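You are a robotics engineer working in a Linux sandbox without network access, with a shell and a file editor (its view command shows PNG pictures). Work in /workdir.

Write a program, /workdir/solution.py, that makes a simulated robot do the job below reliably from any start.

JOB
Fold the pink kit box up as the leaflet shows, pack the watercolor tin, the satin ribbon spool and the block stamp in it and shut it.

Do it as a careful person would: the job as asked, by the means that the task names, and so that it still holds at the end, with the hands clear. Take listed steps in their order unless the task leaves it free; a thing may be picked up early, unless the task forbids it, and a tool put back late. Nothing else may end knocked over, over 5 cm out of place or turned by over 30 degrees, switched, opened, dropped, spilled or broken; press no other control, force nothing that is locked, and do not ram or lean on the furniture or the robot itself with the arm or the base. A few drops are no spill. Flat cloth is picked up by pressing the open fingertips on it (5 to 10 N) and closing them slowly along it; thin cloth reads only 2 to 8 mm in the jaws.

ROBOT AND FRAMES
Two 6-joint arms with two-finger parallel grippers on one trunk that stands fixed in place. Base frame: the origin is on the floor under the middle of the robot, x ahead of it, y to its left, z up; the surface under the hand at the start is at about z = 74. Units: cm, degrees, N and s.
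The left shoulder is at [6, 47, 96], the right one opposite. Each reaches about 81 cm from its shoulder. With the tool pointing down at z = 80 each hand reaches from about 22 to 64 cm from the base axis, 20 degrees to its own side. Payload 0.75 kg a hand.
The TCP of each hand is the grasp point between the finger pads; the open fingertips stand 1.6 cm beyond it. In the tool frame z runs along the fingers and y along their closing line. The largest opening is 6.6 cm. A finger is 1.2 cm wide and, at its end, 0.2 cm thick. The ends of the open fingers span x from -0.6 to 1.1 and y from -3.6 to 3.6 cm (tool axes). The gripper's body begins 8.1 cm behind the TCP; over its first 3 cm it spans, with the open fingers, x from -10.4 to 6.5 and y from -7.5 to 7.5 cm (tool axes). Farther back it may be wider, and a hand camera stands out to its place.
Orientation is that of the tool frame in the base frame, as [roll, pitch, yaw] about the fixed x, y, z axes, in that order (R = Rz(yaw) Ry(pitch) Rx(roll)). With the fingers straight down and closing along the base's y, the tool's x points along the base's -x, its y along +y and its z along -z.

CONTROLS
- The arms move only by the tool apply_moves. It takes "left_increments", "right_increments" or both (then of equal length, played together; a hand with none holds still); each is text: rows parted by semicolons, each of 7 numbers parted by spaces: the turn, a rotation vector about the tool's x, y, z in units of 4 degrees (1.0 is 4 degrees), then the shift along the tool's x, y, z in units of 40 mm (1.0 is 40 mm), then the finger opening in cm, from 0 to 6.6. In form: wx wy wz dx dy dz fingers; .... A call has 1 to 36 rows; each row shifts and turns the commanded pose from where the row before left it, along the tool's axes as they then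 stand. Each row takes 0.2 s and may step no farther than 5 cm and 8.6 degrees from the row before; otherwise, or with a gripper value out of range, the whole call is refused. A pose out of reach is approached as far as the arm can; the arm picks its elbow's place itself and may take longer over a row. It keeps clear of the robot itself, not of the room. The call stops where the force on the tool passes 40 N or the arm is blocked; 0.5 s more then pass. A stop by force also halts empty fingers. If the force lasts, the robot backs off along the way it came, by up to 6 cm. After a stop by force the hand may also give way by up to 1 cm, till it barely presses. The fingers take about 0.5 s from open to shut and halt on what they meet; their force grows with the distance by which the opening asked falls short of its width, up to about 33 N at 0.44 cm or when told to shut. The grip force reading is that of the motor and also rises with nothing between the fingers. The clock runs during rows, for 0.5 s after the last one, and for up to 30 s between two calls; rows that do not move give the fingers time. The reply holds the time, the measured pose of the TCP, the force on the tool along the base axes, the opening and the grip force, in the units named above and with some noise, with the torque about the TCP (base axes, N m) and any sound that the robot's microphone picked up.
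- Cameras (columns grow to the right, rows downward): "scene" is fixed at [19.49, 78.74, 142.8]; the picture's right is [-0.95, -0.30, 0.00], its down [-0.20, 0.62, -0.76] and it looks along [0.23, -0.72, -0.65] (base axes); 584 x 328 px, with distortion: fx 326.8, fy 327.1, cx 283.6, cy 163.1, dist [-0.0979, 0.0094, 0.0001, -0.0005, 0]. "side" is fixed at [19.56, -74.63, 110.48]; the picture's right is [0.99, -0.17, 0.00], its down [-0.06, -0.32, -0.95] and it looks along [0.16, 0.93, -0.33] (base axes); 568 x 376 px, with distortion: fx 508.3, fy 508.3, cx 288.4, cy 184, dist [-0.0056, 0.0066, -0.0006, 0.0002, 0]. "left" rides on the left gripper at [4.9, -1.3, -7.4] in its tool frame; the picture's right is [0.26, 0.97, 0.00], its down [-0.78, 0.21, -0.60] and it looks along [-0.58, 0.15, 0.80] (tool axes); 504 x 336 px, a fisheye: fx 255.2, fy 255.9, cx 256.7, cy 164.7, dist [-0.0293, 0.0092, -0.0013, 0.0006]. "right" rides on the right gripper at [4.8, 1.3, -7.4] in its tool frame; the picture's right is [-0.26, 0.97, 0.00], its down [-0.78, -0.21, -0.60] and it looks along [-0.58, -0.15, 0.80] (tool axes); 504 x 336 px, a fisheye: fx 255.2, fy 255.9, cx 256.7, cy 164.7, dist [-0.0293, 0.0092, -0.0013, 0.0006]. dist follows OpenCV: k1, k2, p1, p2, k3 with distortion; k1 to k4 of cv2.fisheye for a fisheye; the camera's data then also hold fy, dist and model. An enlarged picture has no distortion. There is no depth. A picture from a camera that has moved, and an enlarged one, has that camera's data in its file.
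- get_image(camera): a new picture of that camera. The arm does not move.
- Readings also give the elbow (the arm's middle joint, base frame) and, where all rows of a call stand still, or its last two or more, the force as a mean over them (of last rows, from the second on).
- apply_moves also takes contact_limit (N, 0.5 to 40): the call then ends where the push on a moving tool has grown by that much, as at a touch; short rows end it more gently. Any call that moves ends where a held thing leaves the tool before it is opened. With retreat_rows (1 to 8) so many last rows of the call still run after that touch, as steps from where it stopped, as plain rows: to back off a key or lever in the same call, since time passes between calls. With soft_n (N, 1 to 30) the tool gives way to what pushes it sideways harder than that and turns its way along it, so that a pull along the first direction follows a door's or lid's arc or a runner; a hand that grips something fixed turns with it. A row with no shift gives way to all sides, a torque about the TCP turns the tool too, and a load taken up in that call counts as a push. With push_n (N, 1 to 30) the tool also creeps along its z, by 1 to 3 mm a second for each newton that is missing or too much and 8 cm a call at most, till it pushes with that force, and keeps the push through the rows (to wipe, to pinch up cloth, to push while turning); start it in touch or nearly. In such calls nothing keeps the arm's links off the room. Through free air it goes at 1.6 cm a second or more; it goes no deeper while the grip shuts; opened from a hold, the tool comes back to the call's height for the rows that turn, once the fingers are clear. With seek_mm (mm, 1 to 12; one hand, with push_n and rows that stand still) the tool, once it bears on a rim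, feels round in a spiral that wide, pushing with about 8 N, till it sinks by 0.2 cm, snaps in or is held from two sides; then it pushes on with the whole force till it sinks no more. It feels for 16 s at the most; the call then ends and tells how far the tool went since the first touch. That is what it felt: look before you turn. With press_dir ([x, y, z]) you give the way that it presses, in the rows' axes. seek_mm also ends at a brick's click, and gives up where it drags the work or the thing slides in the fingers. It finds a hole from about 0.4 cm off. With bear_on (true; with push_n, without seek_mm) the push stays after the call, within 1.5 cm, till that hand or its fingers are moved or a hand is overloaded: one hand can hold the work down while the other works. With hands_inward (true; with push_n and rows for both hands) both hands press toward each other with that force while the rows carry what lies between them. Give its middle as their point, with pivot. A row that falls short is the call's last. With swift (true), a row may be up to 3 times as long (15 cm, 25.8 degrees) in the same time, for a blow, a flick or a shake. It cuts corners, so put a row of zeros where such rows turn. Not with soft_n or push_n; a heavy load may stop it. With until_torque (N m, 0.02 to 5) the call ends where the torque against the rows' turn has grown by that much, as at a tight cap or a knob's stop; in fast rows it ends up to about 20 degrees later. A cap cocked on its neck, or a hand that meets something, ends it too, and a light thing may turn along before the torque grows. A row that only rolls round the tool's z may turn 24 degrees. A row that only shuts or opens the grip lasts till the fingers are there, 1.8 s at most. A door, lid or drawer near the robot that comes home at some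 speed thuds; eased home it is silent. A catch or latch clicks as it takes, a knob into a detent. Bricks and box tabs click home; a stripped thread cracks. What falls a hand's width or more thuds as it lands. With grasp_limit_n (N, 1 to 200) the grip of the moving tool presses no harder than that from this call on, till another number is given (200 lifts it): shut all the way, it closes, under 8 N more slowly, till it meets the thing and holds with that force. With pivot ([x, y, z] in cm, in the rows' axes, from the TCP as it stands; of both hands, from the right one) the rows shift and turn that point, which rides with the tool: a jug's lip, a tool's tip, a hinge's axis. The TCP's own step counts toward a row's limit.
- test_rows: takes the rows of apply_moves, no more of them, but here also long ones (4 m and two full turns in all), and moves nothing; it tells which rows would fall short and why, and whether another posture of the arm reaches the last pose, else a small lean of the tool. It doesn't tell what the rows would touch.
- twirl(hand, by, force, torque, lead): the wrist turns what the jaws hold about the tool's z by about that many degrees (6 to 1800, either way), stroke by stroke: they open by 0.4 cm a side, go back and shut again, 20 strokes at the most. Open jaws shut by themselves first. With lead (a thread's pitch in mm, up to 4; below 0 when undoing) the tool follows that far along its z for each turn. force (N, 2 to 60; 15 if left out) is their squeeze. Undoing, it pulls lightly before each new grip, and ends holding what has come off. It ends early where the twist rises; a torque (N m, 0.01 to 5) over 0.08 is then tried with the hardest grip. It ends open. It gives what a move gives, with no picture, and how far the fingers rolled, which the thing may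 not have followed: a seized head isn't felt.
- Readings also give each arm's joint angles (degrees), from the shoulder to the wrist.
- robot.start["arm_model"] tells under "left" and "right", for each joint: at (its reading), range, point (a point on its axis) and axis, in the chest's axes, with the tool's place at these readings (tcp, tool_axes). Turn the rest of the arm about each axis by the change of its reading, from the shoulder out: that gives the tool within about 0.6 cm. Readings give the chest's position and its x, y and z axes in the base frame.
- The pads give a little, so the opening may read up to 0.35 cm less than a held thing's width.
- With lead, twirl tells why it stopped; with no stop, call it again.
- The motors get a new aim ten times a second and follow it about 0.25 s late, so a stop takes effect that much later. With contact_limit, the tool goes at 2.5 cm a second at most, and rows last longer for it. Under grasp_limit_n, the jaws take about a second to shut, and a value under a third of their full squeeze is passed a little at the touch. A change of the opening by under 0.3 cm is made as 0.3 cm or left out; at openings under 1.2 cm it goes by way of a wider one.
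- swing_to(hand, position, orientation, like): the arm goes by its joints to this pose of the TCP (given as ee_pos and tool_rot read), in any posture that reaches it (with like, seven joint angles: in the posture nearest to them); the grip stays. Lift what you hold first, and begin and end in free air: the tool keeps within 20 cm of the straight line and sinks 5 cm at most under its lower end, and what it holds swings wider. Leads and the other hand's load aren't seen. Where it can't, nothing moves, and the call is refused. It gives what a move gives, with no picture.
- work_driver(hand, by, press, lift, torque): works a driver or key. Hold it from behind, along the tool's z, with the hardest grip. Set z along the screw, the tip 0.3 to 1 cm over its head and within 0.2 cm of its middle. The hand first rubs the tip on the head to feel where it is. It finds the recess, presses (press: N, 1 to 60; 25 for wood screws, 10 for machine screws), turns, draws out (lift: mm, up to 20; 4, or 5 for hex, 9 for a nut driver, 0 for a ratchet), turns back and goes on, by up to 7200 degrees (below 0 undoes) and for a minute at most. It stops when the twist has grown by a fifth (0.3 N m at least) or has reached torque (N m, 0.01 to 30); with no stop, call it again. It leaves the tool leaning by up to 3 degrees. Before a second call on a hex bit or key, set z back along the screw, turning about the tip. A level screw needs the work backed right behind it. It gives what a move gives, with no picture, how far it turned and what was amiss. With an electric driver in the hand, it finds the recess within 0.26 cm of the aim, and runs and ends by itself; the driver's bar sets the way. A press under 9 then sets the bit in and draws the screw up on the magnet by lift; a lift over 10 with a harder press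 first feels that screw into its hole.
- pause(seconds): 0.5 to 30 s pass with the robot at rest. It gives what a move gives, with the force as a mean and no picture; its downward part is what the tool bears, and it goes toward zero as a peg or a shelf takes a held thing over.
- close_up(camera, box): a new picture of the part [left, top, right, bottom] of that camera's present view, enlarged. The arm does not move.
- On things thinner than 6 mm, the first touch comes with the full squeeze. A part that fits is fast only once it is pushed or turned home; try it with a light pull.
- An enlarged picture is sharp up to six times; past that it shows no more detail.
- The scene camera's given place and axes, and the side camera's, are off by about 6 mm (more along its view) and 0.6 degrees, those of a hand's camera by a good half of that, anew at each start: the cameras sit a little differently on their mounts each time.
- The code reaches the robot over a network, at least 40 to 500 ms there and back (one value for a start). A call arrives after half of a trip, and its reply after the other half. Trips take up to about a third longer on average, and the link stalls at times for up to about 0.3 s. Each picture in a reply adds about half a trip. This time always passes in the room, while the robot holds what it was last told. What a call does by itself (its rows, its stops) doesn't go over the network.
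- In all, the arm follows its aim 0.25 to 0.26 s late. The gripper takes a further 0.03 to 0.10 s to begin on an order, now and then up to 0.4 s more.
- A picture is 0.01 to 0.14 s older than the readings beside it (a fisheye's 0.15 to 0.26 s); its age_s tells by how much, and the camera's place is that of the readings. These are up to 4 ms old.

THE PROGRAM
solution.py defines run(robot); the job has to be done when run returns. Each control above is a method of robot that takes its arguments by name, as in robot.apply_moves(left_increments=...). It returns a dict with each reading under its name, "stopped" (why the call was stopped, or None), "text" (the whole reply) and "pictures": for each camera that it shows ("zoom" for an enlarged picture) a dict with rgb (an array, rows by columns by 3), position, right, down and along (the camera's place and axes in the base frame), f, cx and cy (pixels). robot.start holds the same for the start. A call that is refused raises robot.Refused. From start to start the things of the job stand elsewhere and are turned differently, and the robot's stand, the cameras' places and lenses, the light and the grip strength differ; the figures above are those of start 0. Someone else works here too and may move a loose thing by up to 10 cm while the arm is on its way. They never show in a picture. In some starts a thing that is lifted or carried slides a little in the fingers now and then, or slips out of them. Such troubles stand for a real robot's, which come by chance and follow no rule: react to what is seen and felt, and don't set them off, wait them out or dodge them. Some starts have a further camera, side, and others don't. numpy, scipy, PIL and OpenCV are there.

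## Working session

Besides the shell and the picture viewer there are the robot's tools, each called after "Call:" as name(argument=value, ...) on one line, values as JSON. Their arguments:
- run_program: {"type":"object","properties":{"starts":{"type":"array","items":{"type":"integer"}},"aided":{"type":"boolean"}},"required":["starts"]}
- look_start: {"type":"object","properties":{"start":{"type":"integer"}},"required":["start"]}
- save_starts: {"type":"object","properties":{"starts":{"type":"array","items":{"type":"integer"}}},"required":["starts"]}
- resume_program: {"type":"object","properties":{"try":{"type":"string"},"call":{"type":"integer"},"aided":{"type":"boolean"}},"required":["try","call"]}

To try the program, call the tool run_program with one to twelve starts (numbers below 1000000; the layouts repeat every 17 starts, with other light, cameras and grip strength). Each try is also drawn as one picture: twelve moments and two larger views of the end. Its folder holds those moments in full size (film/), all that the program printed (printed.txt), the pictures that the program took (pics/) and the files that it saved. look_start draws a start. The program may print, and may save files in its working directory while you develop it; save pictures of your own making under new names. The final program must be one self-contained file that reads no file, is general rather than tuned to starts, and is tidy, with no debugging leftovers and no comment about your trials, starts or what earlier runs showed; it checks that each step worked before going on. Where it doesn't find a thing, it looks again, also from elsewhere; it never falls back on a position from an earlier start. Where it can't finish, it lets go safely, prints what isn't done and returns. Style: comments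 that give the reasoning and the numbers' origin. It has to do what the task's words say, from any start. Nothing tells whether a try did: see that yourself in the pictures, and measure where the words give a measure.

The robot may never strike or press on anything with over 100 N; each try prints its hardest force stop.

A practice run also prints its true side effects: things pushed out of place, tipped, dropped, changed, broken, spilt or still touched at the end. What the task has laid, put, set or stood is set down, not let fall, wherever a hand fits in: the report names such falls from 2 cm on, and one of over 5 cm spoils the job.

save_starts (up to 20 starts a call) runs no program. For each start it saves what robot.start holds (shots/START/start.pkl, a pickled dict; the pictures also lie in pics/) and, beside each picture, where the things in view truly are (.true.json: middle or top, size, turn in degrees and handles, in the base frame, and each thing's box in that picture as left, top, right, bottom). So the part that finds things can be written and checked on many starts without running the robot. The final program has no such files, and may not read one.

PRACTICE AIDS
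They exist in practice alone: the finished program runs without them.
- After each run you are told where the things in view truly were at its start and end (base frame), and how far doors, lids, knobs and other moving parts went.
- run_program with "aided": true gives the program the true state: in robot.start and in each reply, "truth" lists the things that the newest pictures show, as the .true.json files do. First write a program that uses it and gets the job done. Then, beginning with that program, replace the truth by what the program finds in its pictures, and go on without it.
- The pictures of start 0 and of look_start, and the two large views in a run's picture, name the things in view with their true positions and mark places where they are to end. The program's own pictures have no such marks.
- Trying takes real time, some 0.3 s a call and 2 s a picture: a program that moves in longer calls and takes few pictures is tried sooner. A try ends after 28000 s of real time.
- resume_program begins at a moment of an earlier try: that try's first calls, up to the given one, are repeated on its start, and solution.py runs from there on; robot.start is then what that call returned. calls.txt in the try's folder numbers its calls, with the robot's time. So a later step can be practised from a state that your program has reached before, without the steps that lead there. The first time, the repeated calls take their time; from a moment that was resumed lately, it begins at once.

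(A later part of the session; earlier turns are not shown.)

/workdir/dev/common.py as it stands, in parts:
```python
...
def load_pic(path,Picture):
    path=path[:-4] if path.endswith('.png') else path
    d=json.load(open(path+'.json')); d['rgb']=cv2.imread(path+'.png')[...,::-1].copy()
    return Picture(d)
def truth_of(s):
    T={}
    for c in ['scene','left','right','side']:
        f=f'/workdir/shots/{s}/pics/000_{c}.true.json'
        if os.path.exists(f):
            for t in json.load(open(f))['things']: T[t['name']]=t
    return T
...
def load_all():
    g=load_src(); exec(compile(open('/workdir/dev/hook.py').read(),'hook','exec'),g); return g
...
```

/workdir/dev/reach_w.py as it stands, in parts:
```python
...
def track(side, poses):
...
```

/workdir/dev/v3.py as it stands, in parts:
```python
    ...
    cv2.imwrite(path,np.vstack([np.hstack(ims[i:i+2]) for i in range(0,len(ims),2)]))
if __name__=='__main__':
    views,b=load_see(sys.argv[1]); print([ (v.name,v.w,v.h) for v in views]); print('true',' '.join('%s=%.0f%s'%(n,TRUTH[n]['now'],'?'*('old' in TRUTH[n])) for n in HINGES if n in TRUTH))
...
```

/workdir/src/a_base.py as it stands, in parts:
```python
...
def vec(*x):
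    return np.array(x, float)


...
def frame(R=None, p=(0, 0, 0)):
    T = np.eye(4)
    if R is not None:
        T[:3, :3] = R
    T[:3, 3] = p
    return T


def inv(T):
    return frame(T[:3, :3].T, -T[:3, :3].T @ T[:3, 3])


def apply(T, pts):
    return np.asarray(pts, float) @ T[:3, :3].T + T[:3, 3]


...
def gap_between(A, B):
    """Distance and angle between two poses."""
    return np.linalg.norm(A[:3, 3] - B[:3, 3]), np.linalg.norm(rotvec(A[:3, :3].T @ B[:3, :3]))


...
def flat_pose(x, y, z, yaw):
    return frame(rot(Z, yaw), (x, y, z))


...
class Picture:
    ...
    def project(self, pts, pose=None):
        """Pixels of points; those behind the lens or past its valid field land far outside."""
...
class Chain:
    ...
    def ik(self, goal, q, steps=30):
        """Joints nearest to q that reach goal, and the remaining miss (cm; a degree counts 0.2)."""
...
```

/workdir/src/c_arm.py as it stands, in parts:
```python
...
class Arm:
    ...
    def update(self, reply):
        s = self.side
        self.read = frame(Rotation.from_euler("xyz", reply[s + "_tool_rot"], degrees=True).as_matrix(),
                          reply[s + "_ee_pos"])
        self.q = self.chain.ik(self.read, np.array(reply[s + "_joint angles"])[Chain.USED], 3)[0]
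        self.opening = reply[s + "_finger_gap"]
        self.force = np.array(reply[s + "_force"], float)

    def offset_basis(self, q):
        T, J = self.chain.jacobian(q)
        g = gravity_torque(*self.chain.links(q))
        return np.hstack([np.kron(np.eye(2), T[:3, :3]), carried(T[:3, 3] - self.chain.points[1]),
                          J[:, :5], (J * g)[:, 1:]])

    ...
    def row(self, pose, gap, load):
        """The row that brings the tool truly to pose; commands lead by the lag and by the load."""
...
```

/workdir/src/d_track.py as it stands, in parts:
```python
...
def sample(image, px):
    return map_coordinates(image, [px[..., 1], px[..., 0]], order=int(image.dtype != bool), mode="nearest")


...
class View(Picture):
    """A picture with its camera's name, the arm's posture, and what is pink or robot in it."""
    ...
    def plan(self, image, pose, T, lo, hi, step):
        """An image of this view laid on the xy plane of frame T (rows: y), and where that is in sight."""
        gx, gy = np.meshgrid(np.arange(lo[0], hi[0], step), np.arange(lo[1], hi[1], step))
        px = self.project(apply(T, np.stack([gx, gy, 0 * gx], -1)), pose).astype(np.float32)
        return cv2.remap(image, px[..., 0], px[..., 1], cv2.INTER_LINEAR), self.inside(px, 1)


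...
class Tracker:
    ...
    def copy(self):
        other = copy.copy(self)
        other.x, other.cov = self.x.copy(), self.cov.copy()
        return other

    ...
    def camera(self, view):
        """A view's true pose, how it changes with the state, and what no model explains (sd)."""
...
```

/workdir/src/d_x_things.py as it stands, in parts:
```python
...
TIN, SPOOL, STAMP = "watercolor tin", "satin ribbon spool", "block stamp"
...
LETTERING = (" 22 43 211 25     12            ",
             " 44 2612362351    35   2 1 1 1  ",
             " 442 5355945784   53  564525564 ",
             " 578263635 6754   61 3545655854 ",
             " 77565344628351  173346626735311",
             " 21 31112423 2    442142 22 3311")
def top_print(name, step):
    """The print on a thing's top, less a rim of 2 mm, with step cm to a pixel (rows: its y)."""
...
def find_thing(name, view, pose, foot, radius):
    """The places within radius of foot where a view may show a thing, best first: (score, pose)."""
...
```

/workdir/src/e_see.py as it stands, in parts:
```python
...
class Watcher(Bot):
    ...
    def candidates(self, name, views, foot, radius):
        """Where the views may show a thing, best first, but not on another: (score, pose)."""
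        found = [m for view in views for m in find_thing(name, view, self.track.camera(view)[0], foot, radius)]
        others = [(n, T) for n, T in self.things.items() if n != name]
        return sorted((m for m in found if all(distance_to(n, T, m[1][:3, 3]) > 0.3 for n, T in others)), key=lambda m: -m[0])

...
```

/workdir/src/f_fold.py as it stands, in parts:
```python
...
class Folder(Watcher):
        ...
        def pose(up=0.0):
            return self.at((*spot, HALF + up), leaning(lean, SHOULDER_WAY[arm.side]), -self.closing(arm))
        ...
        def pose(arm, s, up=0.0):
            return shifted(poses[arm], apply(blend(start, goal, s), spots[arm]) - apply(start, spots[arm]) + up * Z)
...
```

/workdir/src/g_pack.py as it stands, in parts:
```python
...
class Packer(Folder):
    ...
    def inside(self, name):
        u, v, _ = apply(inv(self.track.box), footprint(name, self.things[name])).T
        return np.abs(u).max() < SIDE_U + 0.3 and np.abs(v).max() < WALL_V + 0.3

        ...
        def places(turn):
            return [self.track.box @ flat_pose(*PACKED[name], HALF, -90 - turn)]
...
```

View /workdir/pics/m.png

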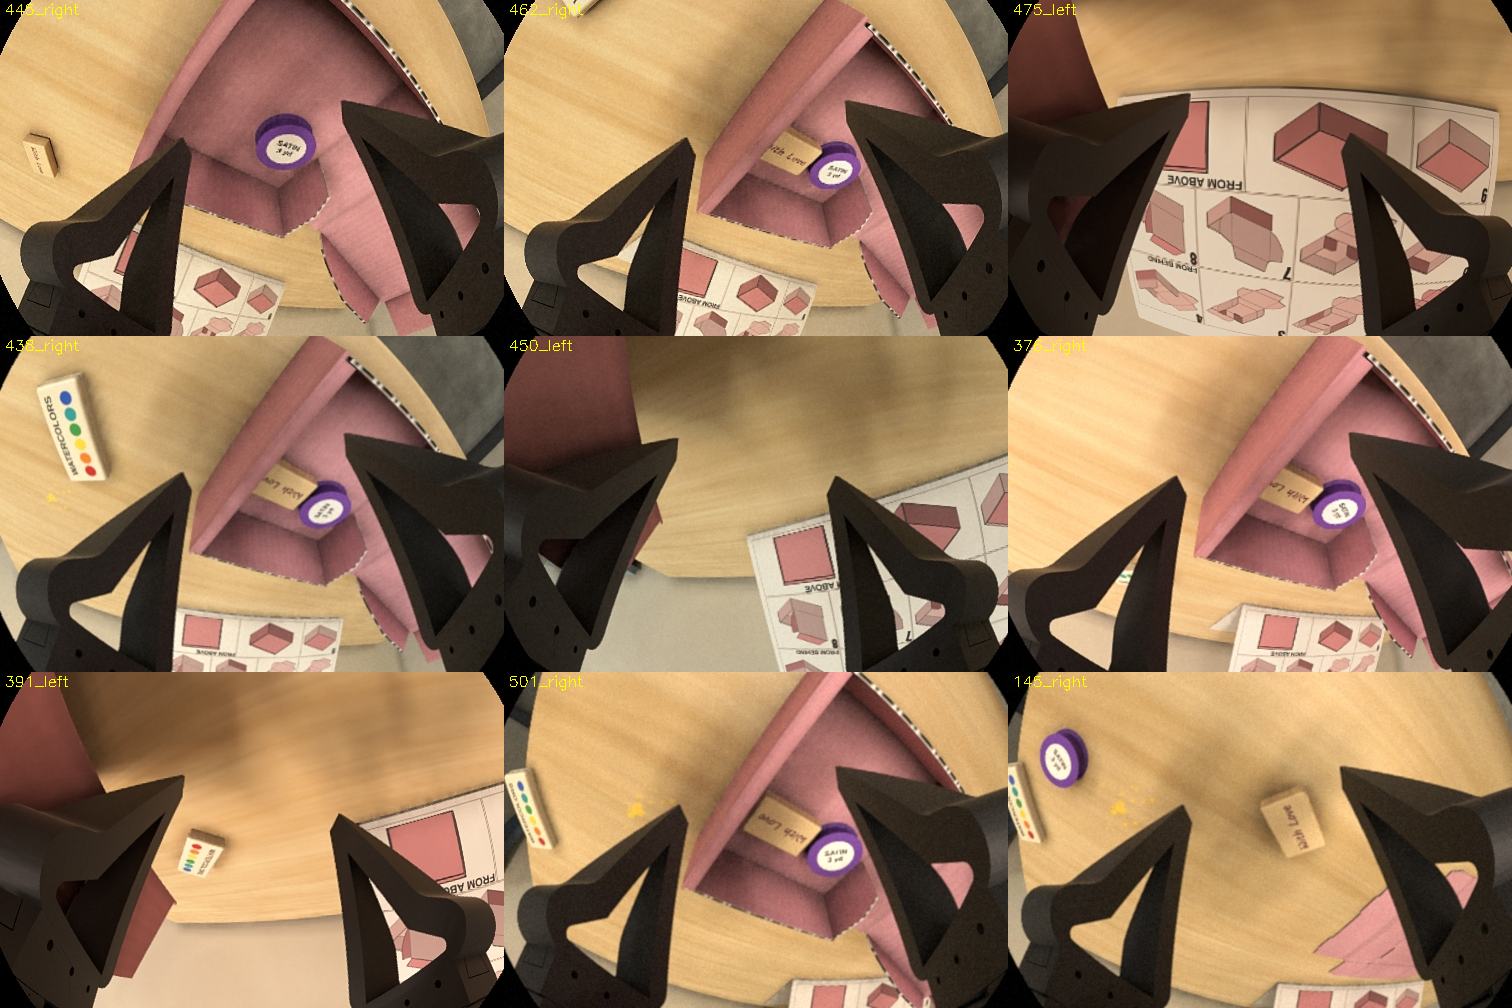

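```bash
cd /workdir && cat dev/common.py; cat runs/065_start13/pics/146_right.json; ls runs/065_start13/pics | head -12; ls runs/065_start13; ls runs | tr '\n' ' '; df -h . | tail -1
```

```text
import sys, json, pickle, glob, os
sys.path.insert(0,'/workdir')
def load_src(upto=None):
    g={}
    for f in sorted(glob.glob('/workdir/src/*.py')):
        exec(compile(open(f).read(),f,'exec'),g)
        if upto and upto in f: break
    return g
import cv2, numpy as np
def load_pic(path,Picture):
    path=path[:-4] if path.endswith('.png') else path
    d=json.load(open(path+'.json')); d['rgb']=cv2.imread(path+'.png')[...,::-1].copy()
    return Picture(d)
def truth_of(s):
    T={}
    for c in ['scene','left','right','side']:
        f=f'/workdir/shots/{s}/pics/000_{c}.true.json'
        if os.path.exists(f):
            for t in json.load(open(f))['things']: T[t['name']]=t
    return T
def start_of(s): return pickle.load(open(f'/workdir/shots/{s}/start.pkl','rb'))
def load_all():
    g=load_src(); exec(compile(open('/workdir/dev/hook.py').read(),'hook','exec'),g); return g
def load_snap(g,path):
    name,pd,d=pickle.load(open(path,'rb'))
    g['TRUTH'].clear(); b=g['_load'](g['Packer'],d)
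    return name,g['_view'](name,pd,b),b
000_left.json
000_left.png
000_right.json
000_right.png
000_scene.json
000_scene.png
000_side.json
000_side.png
003_zoom.json
003_zoom.png
004_zoom.json
004_zoom.png
calls.txt
film
film.png
pics
printed.txt
s
solution.py
st_back_ears.pkl
st_bend_lid_parts.pkl
st_break_creases.pkl
st_crease_wings.pkl
st_front_ears.pkl
st_front_wall.pkl
st_look_round.pkl
st_make_ready.pkl
st_open_for_packing.pkl
st_sides.pkl
002_start0 003_start0 004_start8 005_start8 006_start8 006_start9 007_start5 008_start5 009_start5 010_start5 011_start5 012_start5 013_start5 014_start5 015_start5 016_start5 017_start5 018_start5 019_start5 020_start7 021_start7 022_start7 023_start7 024_start7 025_start7 026_start7 027_start7 028_start12 028_start26 029_start26 030_start24 030_start26 030_start29 031_start24 031_start29 032_start24 033_start24 034_start24 035_start24 036_start24 037_start24 038_start24 039_start24 040_start24 041_start24 042_start24 043_start24 044_start24 045_start24 046_start24 047_start24 048_start24 049_start24 050_start24 051_start24 052_start24 053_start26 053_start29 054_start29 055_start29 056_start26 056_start29 057_start26 058_start26 059_start26 060_start26 061_start17 061_start18 062_start17 063_start17 064_start17 065_start13 065_start16 065_start2 065_start4 /dev/vda        252G  4.1G   78G   5% /cat: runs/065_start13/pics/146_right.json: No such file or directory
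```

```bash
cd /workdir && cat > dev/ds.py <<'E'
"""Dataset of hand pictures with calibrated poses: /tmp/ds.pk = [(run, call, file, name, pose)]"""
import sys; sys.path.insert(0,'/workdir/dev')
from common import *
import re
g=load_all(); globals().update({k:g[k] for k in ('inv','frame','Picture','View','nudged','apply')})
out=[]
for run in sys.argv[1:]:
    R='/workdir/runs/'+run
    st=[f for f in ('st_make_ready.pkl','st_look_round.pkl') if os.path.exists(R+'/'+f)][0]
    b=g['_load'](g['Packer'],pickle.load(open(R+'/'+st,'rb')))
    L=[l.split() for l in open(R+'/calls.txt') if l[:1].isdigit()]
    calls=[int(l[0]) for l in L if l[3] in ('get_image','close_up')]
    files=sorted([f for f in os.listdir(R+'/pics') if f.endswith('.png') and not f.startswith('000')], key=lambda f:int(f.split('_')[0]))
    seat={}
    for s in b.arms: v=b.first[s]; seat[s]=inv(v.read)@v.pose
    for c,f in zip(calls,files[-len(calls):]):
        side=f[:-4].split('_')[1]
        if side not in b.arms: continue
        v=load_pic(R+'/pics/'+f,Picture); a=b.arms[side]; v.name=side
        v.read=v.pose@inv(seat[side]); away=apply(v.read,g['WRIST'])-a.chain.points[1]
        spin=g['lean_and_twist'](v.read[:3,:3])[3]; az=np.degrees(np.arctan2(away[1],away[0])); s=a.chain.axes[0,2]
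        q,miss=a.chain.ik(v.read,(s*az,30,80,0,60,np.clip(s*(az-spin),-170,170)),40)
        if miss>0.1: continue
        v.basis=a.offset_basis(q)
        out.append((run,c,R+'/pics/'+f,side,b.track.camera(v)[0]))
pickle.dump(out,open('/tmp/ds.pk','wb')); print(len(out))
E
python3 dev/ds.py 065_start2 065_start4 065_start13 065_start16 061_start17 061_start18 056_start26 056_start29; grep -h "stamp" runs/061_start1[78]/printed.txt runs/056_start2[69]/printed.txt | grep -E "move|draw" | cut -c1-140; python3 - <<'E'
import sys; sys.path.insert(0,'/workdir/dev')
from common import *
for s in (0,1,9,12): print(s, truth_of(s)['block stamp'])
E
```

```text
785
   move right stamp [ 44.89 -19.49] lean 0 -> [ 35. -24.] 60 ([34.8, -24.1, 74.8], -120.0, 0)
   move right stamp [ 34.8  -24.05] lean 0 -> [42.48 -5.99] 90 ([34.8, -24.1, 74.8], -120.0, 0)
   move right stamp [ 34.8  -24.05] lean 0 -> [42.48 -5.99] 90 ([34.8, -24.1, 74.8], -120.0, 0)
   move right stamp [ 34.86 -24.09] lean 0 -> [42.48 -5.99] 90 ([34.8, -24.1, 74.8], -120.0, 0)
   move right stamp [ 34.8  -24.05] lean 0 -> [42.48 -5.99] 90 ([34.8, -24.1, 74.8], -120.0, 0)
   move right stamp [ 34.86 -24.09] lean 0 -> [42.48 -5.99] 90 ([34.8, -24.1, 74.8], -120.0, 0)
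   move right stamp [ 34.86 -24.09] lean 0 -> [42.48 -5.99] 90 ([34.8, -24.1, 74.8], -120.0, 0)
   move right stamp [ 34.8  -24.05] lean 0 -> [42.48 -5.99] 90 ([34.8, -24.1, 74.8], -120.0, 0)
   move right stamp [ 34.8  -24.05] lean 0 -> [42.48 -5.99] 90 ([34.8, -24.1, 74.8], -120.0, 0)
   move right stamp [ 34.76 -24.12] lean 0 -> [42.46 -6.02] 90 ([34.8, -24.1, 74.8], -120.0, 0)
   move right stamp [ 34.8  -24.05] lean 0 -> [42.46 -6.02] 90 ([34.8, -24.1, 74.8], -120.0, 0)
   move right stamp [ 34.76 -24.12] lean 0 -> [42.46 -6.02] 90 ([34.8, -24.1, 74.8], -120.0, 0)
   move right stamp [ 34.76 -24.12] lean 0 -> [42.46 -6.02] 90 ([34.8, -24.1, 74.8], -120.0, 0)
   move right stamp [ 34.8  -24.05] lean 0 -> [42.46 -6.02] 90 ([34.8, -24.1, 74.8], -120.0, 0)
   move right stamp [ 34.8  -24.05] lean 0 -> [42.46 -6.02] 90 ([34.8, -24.1, 74.8], -120.0, 0)
   move right stamp [ 34.76 -24.12] lean 0 -> [42.46 -6.02] 90 ([34.8, -24.1, 74.8], -120.0, 0)
   move right stamp [ 34.76 -24.12] lean 0 -> [42.46 -6.02] 90 ([34.8, -24.1, 74.8], -120.0, 0)
   move right stamp [ 34.8  -24.05] lean 0 -> [42.47 -6.  ] 90 ([34.8, -24.1, 74.8], -120.0, 0)
   move right stamp [ 34.69 -24.25] lean 0 -> [42.47 -6.  ] 90 ([34.8, -24.1, 74.8], -120.0, 0)
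   move right stamp [ 34.76 -24.12] lean 0 -> [42.47 -6.  ] 90 ([34.8, -24.1, 74.8], -120.0, 0)
   move right stamp [ 34.76 -24.12] lean 0 -> [42.47 -6.  ] 90 ([34.8, -24.1, 74.8], -120.0, 0)
   move right stamp [ 34.76 -24.12] lean 0 -> [42.47 -6.  ] 90 ([34.8, -24.1, 74.8], -120.0, 0)
   move right stamp [ 34.76 -24.12] lean 0 -> [42.47 -6.  ] 90 ([34.8, -24.1, 74.8], -120.0, 0)
   move right stamp [ 34.8  -24.05] lean 0 -> [42.47 -6.  ] 90 ([34.8, -24.1, 74.8], -120.0, 0)
   move right stamp [ 34.76 -24.12] lean 0 -> [42.47 -6.  ] 90 ([34.8, -24.1, 74.8], -120.0, 0)
   move right stamp [ 34.76 -24.12] lean 0 -> [42.45 -6.01] 90 ([34.8, -24.1, 74.8], -120.0, 0)
   move right stamp [ 34.76 -24.12] lean 0 -> [42.45 -6.01] 90 ([34.8, -24.1, 74.8], -120.0, 0)
   move right stamp [ 34.76 -24.12] lean 0 -> [42.45 -6.01] 90 ([42.4, -6.1, 75.1], -91.0, 0)
0 {'name': 'block stamp', 'centre': [52.4, -24.3, 74.8], 'size': [5.5, 3.6, 1.7], 'yaw': -85.0, 'tilt': 0, 'foot_top_z': [74.0, 75.7], 'box': [448, 285, 498, 322]}
1 {'name': 'block stamp', 'centre': [44.9, -19.6, 74.8], 'size': [5.5, 3.6, 1.7], 'yaw': 173.0, 'tilt': 0, 'foot_top_z': [74.0, 75.7], 'box': [345, 265, 391, 288]}
9 {'name': 'block stamp', 'centre': [49.0, -33.3, 74.8], 'size': [5.5, 3.6, 1.7], 'yaw': 159.0, 'tilt': 0, 'foot_top_z': [74.0, 75.7], 'box': [412, 297, 459, 323]}
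12 {'name': 'block stamp', 'centre': [56.1, -22.3, 74.8], 'size': [5.5, 3.6, 1.7], 'yaw': -140.0, 'tilt': 0, 'foot_top_z': [74.0, 75.7], 'box': [409, 251, 439, 279]}
```

```bash
cd /workdir && cat > dev/ds2.py <<'E'
"""Rectified patches of the stamp at known places."""
import sys; sys.path.insert(0,'/workdir/dev')
from common import *
g=load_all(); globals().update({k:v for k,v in g.items() if not k.startswith('__')})
KNOWN={ # run: [(from call, to call, x, y, z, yaw)]
 '065_start2':[(0,86,63.5,11,74,-95),(96,104,41.2,-3.6,74,-121),(113,378,55.9,-27.6,74,-150),(386,395,42.5,-5.9,74.28,-90)],
 '065_start13':[(0,105,64.2,12.4,74,-129),(114,135,40.3,-3.5,74,-119),(143,435,37.9,-28.1,74,-150),(445,455,42.1,-5.7,74.28,-88)],
 '065_start16':[(0,323,51.7,-21.3,74,140),(331,340,42.1,-6.3,74.28,-89)],
 '065_start4':[(0,402,59,-21.4,74,18),(412,421,42.4,-5.5,74.28,91)],
 '061_start17':[(0,20,52.4,-24.3,74,-85)],
 '061_start18':[(0,45,44.9,-19.6,74,173),(80,520,34.8,-24.1,74,-120)],
 '056_start26':[(0,48,49,-33.3,74,159)], '056_start29':[(0,48,56.1,-22.3,74,-140)]}
KNOWN['061_start17']=[(0,50,52.4,-24.3,74,-85)]
def stamp_at(run,c):
    for a,b,x,y,z,yaw in KNOWN[run]:
        if a<=c<=b: return flat_pose(x,y,z,yaw)
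def view_of(f,side):
    d=json.load(open(f[:-4]+'.json')); d['rgb']=cv2.imread(f)[...,::-1].copy(); return View(d,side)
DS=pickle.load(open('/tmp/ds.pk','rb'))
if __name__=='__main__':
    tiles=[]; last=None
    for run,c,f,side,pose in DS:
        T=stamp_at(run,c)
        if T is None: continue
        d=np.linalg.norm(T[:3,3]-pose[:3,3])
        if d>30 or (last is not None and np.allclose(last,pose,atol=0.5)): continue
        v=view_of(f,side); px=v.project(apply(T,[(x,y,1.7) for x in(-2.7,2.7) for y in (-1.8,1.8)]),pose)
        if not v.inside(px).all() or sample(v.robot,px).any(): continue
        last=pose
        im,_=v.plan(v.rgb,pose,T@frame(p=1.7*Z),(-4.5,-3.5),(4.5,3.5),0.05); im=im[::-1,:,::-1].copy()
        m=find_thing(STAMP,v,pose,T[:3,3],3); m=[x for x in m if gap_between(x[1],T)[0]<1.2 and gap_between(x[1],T)[1]<10]
        cv2.putText(im,'%s %d %s %.0f %.2f'%(run[9:],c,side[0],d,m[0][0] if m else 0),(2,12),0,0.42,(255,0,0),1); tiles.append(im)
    print(len(tiles)); tiles=tiles[:56]
    tiles+=[tiles[0]*0]*(-len(tiles)%8)
    cv2.imwrite('/workdir/pics/m.png',np.vstack([np.hstack(tiles[i:i+8]) for i in range(0,len(tiles),8)]))
E
python3 dev/ds2.py
```

```text
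113
```

View /workdir/pics/m.png

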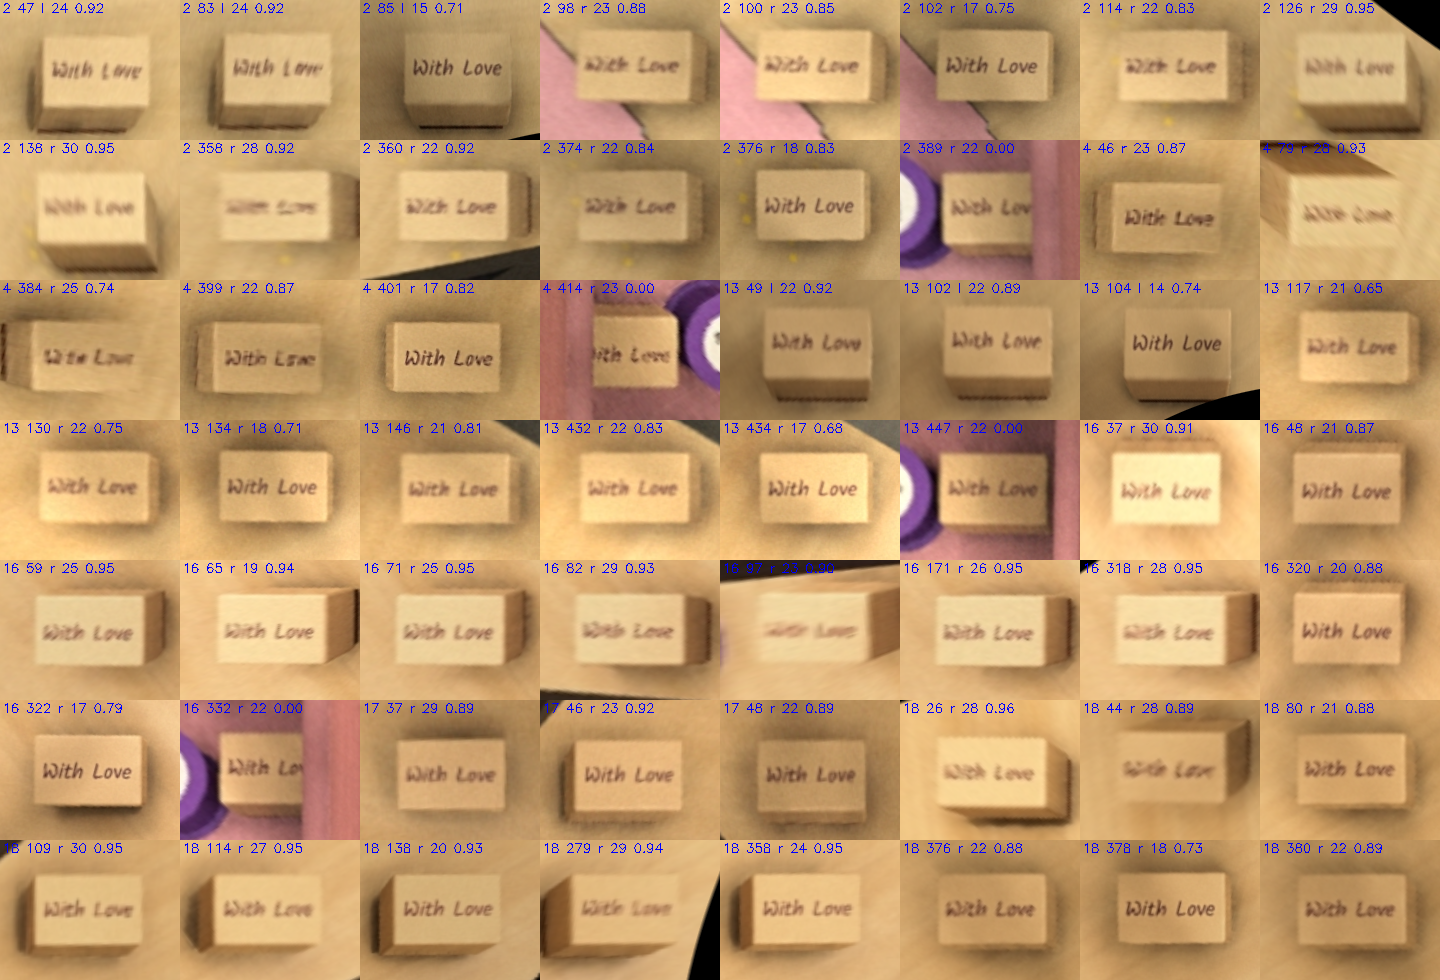

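```bash
cd /workdir && cat > dev/ds3.py <<'E'
"""Features of true and false stamp candidates."""
import sys; sys.path.insert(0,'/workdir/dev')
from ds2 import *
rows=[]; last=None; rng=np.random.default_rng(0)
for run,c,f,side,pose in DS:
    T=stamp_at(run,c)
    if T is None or run.startswith('065') and c>{'065_start2':395,'065_start13':455,'065_start16':340,'065_start4':421}[run]: continue
    if last is not None and np.allclose(last,pose,atol=0.5): continue
    last=pose
    if np.linalg.norm(T[:3,3]-pose[:3,3])>36 and rng.random()>0.25: continue
    v=view_of(f,side)
    for s,P in find_thing(STAMP,v,pose,vec(48,-12,74),34)+find_thing(STAMP,v,pose,T[:3,3],2)[:1]:
        cm,deg=gap_between(P,T)
        if 1.3<cm<4 or (cm<=1.3 and deg>8): kind_=0.5
        else: kind_=float(cm<=1.3)
        im,seen=v.plan(v.rgb,pose,P@frame(p=1.7*Z),(-4.5,-3.5),(4.5,3.5),0.05)
        rows.append((run,c,side,kind_,s,P,np.linalg.norm(P[:3,3]-pose[:3,3]),im,seen))
pickle.dump(rows,open('/tmp/rows.pk','wb')); print(len(rows), sum(r[3]==1 for r in rows))
E
time python3 dev/ds3.py
```

```text
3577 293
real	6m31.064s
user	6m14.810s
sys	0m31.406s
```

```bash
cd /workdir && cat > dev/ds4.py <<'E'
import sys; sys.path.insert(0,'/workdir/dev')
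from ds2 import *
rows=pickle.load(open('/tmp/rows.pk','rb'))
tm=top_print(STAMP,0.05)[...,1]; h,w=tm.shape
def ncc(g,t):
    H,W=g.shape; sub=g[H//2-t.shape[0]//2-3:H//2+t.shape[0]//2+4, W//2-t.shape[1]//2-3:W//2+t.shape[1]//2+4]
    return cv2.matchTemplate(sub,t,cv2.TM_CCOEFF_NORMED).max()
def flat(a):
    y,x=np.indices(a.shape); A=np.c_[np.ones(a.size),x.ravel(),y.ravel(),x.ravel()**2,(x*y).ravel()]
    return (a.ravel()-A@np.linalg.lstsq(A,a.ravel(),rcond=None)[0]).reshape(a.shape).astype(np.float32)
F=[]
for run,c,side,k,s,P,d,im,seen in rows:
    if k==0.5: continue
    im=im.astype(np.float32); G=im[...,1]; f=[k,d,s]
    for sg in (2,3): f.append(ncc(cv2.GaussianBlur(G,(0,0),sg),cv2.GaussianBlur(tm,(0,0),sg)))
    g2=cv2.GaussianBlur(G,(0,0),2.2); H,W=G.shape
    f.append(np.corrcoef(flat(g2[H//2-h//2:H//2+h//2+1,W//2-w//2:W//2+w//2+1]).ravel(),flat(cv2.GaussianBlur(tm,(0,0),2)).ravel())[0,1])
    def band(x0,x1,y0,y1): return G[int((y0+3.5)/.05):int((y1+3.5)/.05),int((x0+4.5)/.05):int((x1+4.5)/.05)].mean()+1
    e=[1-band(-2.2,2.2,1.95,2.2)/band(-2.2,2.2,1.35,1.6),1-band(-2.2,2.2,-2.2,-1.95)/band(-2.2,2.2,-1.6,-1.35),
       1-(band(2.9,3.15,.7,1.5)+band(2.9,3.15,-1.5,-.7))/(band(2.3,2.55,.7,1.5)+band(2.3,2.55,-1.5,-.7)),1-(band(-3.15,-2.9,.7,1.5)+band(-3.15,-2.9,-1.5,-.7))/(band(-2.55,-2.3,.7,1.5)+band(-2.55,-2.3,-1.5,-.7))]
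    m=im[40:100,40:140].mean((0,1))
    f+=[np.mean(e),np.sort(e)[0],np.sort(e)[1],(m[1]-m[2])/m[0],(m[0]-m[2])/m[0]]
    F.append(f)
F=np.array(F); np.save('/tmp/F.npy',F); rows=[r for r in rows if r[3]!=0.5]
names='old b2 b3 flat emean e0 e1 yel sat'.split()
for lo,hi in ((0,26),(26,40),(40,99)):
    sel=(F[:,1]>lo)&(F[:,1]<=hi); T=F[sel&(F[:,0]==1)]; N=F[sel&(F[:,0]==0)]
    print('dist',lo,hi,len(T),len(N))
    for i,n in enumerate(names): print('  %6s'%n,'true',np.percentile(T[:,2+i],[0,3,10,50,100]).round(2),'false',np.percentile(N[:,2+i],[0,50,90,99,100]).round(2))
tiles=[]
for i in np.argsort(-F[:,5]*(F[:,0]==0))[:24].tolist()+np.argsort(F[:,5]+(F[:,0]==0)+(F[:,1]>40))[:16].tolist():
    r=rows[i]; im=r[7][::-1,:,::-1].copy(); cv2.putText(im,'%s %d %s %.0f %.2f %.2f'%(r[0][9:],r[1],r[2][0],r[6],F[i,5],F[i,8]),(2,12),0,0.38,(255,0,0),1)
    cv2.putText(im,'%d %d'%tuple(r[5][:2,3]),(2,132),0,0.38,(255,0,0),1); tiles.append(im)
cv2.imwrite('/workdir/pics/m.png',np.vstack([np.hstack(tiles[i:i+8]) for i in range(0,len(tiles),8)]))
E
python3 dev/ds4.py
```

```text
dist 0 26 157 459
     old true [0.62 0.71 0.72 0.88 0.96] false [0.4  0.55 0.61 0.66 0.67]
      b2 true [0.67 0.73 0.74 0.92 0.98] false [0.22 0.61 0.68 0.73 0.76]
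      b3 true [0.62 0.68 0.69 0.91 0.98] false [0.22 0.66 0.73 0.78 0.81]
    flat true [0.68 0.93 0.94 0.97 0.98] false [0.38 0.68 0.74 0.79 0.83]
   emean true [0.14 0.18 0.22 0.24 0.4 ] false [-0.07  0.01  0.08  0.25  0.27]
      e0 true [-0.01  0.06  0.07  0.12  0.35] false [-0.18 -0.01  0.01  0.02  0.04]
      e1 true [0.06 0.12 0.16 0.23 0.36] false [-0.06  0.    0.02  0.05  0.06]
     yel true [0.22 0.22 0.23 0.27 0.27] false [0.09 0.27 0.29 0.29 0.3 ]
     sat true [0.35 0.36 0.39 0.49 0.5 ] false [0.1  0.47 0.51 0.51 0.54]
dist 26 40 108 1152
     old true [0.47 0.8  0.88 0.92 0.96] false [0.4  0.6  0.67 0.76 0.81]
      b2 true [0.4  0.85 0.91 0.95 0.98] false [0.38 0.66 0.74 0.83 0.87]
      b3 true [0.37 0.85 0.9  0.94 0.97] false [0.38 0.71 0.78 0.87 0.9 ]
    flat true [0.72 0.86 0.92 0.96 0.98] false [0.45 0.71 0.78 0.85 0.88]
   emean true [0.12 0.16 0.18 0.26 0.41] false [-0.09  0.    0.08  0.23  0.26]
      e0 true [0.01 0.02 0.04 0.13 0.31] false [-0.38 -0.01  0.    0.01  0.04]
      e1 true [0.03 0.05 0.09 0.2  0.38] false [-0.07 -0.    0.01  0.03  0.2 ]
     yel true [0.18 0.22 0.22 0.25 0.26] false [0.09 0.27 0.29 0.29 0.3 ]
     sat true [0.31 0.34 0.37 0.41 0.48] false [0.11 0.47 0.5  0.52 0.54]
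dist 40 99 28 1298
     old true [0.61 0.65 0.69 0.75 0.92] false [0.4  0.65 0.8  0.82 0.84]
      b2 true [0.64 0.69 0.72 0.8  0.95] false [0.41 0.71 0.86 0.87 0.89]
      b3 true [0.67 0.71 0.75 0.83 0.96] false [0.44 0.75 0.89 0.9  0.92]
    flat true [0.7  0.72 0.73 0.83 0.96] false [0.48 0.75 0.87 0.88 0.89]
   emean true [0.09 0.11 0.11 0.14 0.25] false [-0.15  0.    0.04  0.24  0.32]
      e0 true [0.02 0.02 0.02 0.04 0.11] false [-0.35 -0.01  0.    0.01  0.02]
      e1 true [0.03 0.03 0.04 0.07 0.13] false [-0.13 -0.    0.01  0.03  0.13]
     yel true [0.2  0.21 0.22 0.24 0.26] false [0.08 0.21 0.28 0.28 0.3 ]
     sat true [0.3  0.35 0.36 0.39 0.45] false [0.01 0.36 0.48 0.49 0.51]
```

View /workdir/pics/m.png

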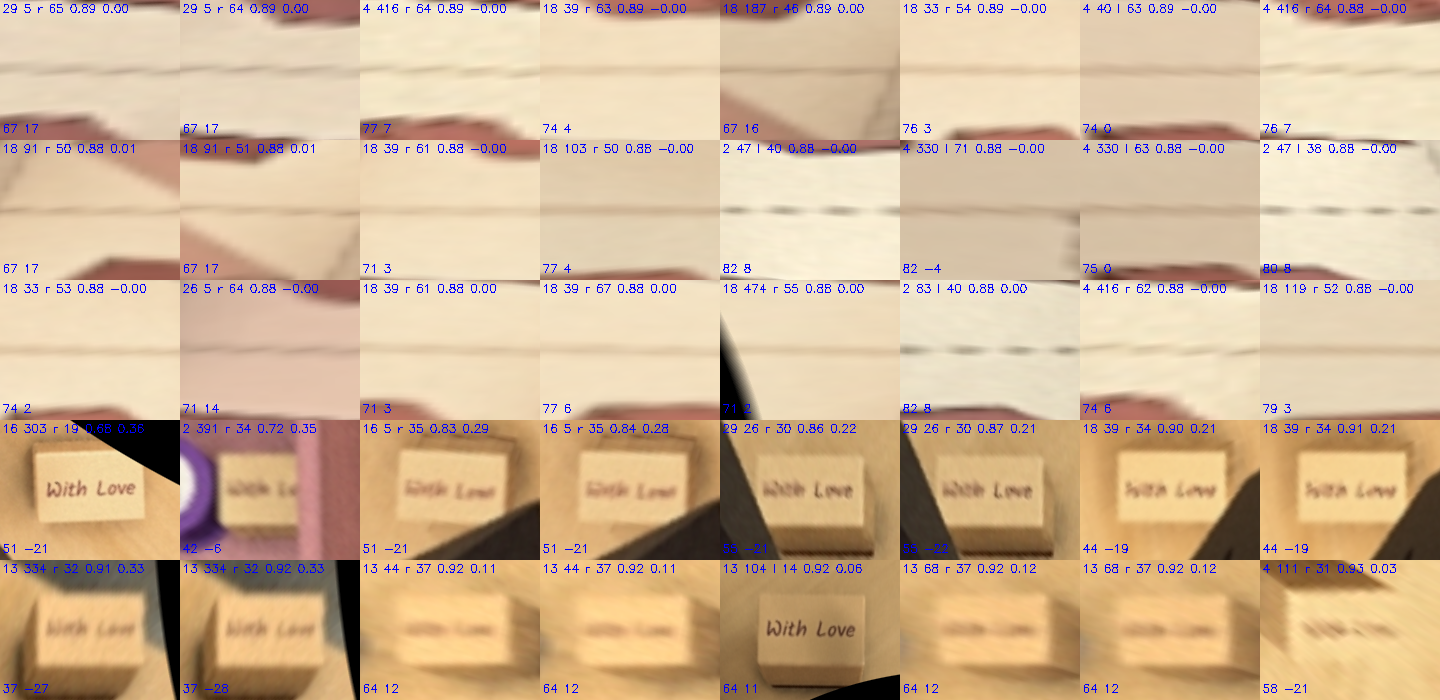

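```bash
cd /workdir && cat > dev/ds5.py <<'E'
import sys; sys.path.insert(0,'/workdir/dev')
from ds2 import *
rows=[r for r in pickle.load(open('/tmp/rows.pk','rb')) if r[3]!=0.5]
F=np.load('/tmp/F.npy')
ink=np.array([[float(c) for c in row.replace(" ", "0")] for row in LETTERING])
def tmpl(rim,dark,gain):
    x,y=np.meshgrid(np.arange(-2.75-rim,2.76+rim,.05),np.arange(-1.8-rim,1.81+rim,.05))
    t=1-gain*map_coordinates(ink,[2.5-y/.15,15.5+x/.15],order=1)
    t[(abs(x)>2.75)|(abs(y)>1.8)]=dark
    return cv2.GaussianBlur(t.astype(np.float32),(0,0),2)
for rim,dark,gain,hp in ((.35,.8,.05,0),(.35,.8,.05,10),(.35,.85,.05,6),(.3,.9,.05,8),(.5,.8,.05,8)):
    t=tmpl(rim,dark,gain); out=[]
    if hp: t=t-cv2.GaussianBlur(t,(0,0),hp,borderType=cv2.BORDER_REPLICATE)
    for r in rows:
        G=cv2.GaussianBlur(r[7][...,1].astype(np.float32),(0,0),2); H,W=G.shape
        if hp: G=G/(cv2.GaussianBlur(G,(0,0),hp)+5)
        sub=G[H//2-t.shape[0]//2-6:H//2+t.shape[0]//2+7, W//2-t.shape[1]//2-6:W//2+t.shape[1]//2+7]
        _,s,_,loc=cv2.minMaxLoc(cv2.matchTemplate(sub,t,cv2.TM_CCOEFF_NORMED)); out.append((s,np.hypot(loc[0]-6,loc[1]-6)*.05))
    out=np.array(out); print(rim,dark,gain,hp)
    for lo,hi in ((0,26),(26,40),(40,99)):
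        sel=(F[:,1]>lo)&(F[:,1]<=hi); T=out[sel&(F[:,0]==1)]; N=out[sel&(F[:,0]==0)]
        print('  ',lo,'true',np.percentile(T[:,0],[0,3,10,50]).round(2),'false',np.percentile(N[:,0],[50,90,99,100]).round(2),'shift',np.percentile(T[:,1],[50,90,100]).round(2))
E
python3 dev/ds5.py
```

```text
0.35 0.8 0.05 0
   0 true [0.6  0.68 0.79 0.83] false [0.25 0.38 0.61 0.65] shift [0.05 0.11 0.21]
   26 true [0.66 0.72 0.73 0.84] false [0.21 0.36 0.6  0.61] shift [0.06 0.11 0.25]
   40 true [0.62 0.63 0.64 0.69] false [0.27 0.38 0.56 0.61] shift [0.15 0.21 0.22]
0.35 0.8 0.05 10
   0 true [0.38 0.76 0.82 0.89] false [0.32 0.45 0.51 0.58] shift [0.05 0.07 0.15]
   26 true [0.57 0.65 0.71 0.82] false [0.34 0.48 0.57 0.6 ] shift [0.05 0.11 0.25]
   40 true [0.52 0.52 0.54 0.63] false [0.35 0.48 0.53 0.6 ] shift [0.17 0.29 0.3 ]
0.35 0.85 0.05 6
   0 true [0.28 0.73 0.8  0.87] false [0.26 0.36 0.44 0.48] shift [0.05 0.07 0.11]
   26 true [0.48 0.59 0.65 0.77] false [0.27 0.43 0.52 0.61] shift [0.05 0.1  0.16]
   40 true [0.39 0.39 0.42 0.52] false [0.32 0.5  0.53 0.56] shift [0.15 0.25 0.25]
0.3 0.9 0.05 8
   0 true [0.31 0.71 0.77 0.83] false [0.34 0.42 0.51 0.57] shift [0.05 0.05 0.11]
   26 true [0.45 0.59 0.65 0.76] false [0.35 0.51 0.62 0.71] shift [0.05 0.07 0.2 ]
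   40 true [0.41 0.41 0.44 0.55] false [0.41 0.6  0.63 0.67] shift [0.11 0.21 0.25]
0.5 0.8 0.05 8
   0 true [0.33 0.74 0.79 0.88] false [0.26 0.38 0.45 0.53] shift [0.05 0.07 0.11]
   26 true [0.53 0.58 0.62 0.78] false [0.28 0.43 0.52 0.55] shift [0.05 0.11 0.25]
   40 true [0.44 0.45 0.46 0.56] false [0.29 0.43 0.48 0.53] shift [0.16 0.3  0.32]
```

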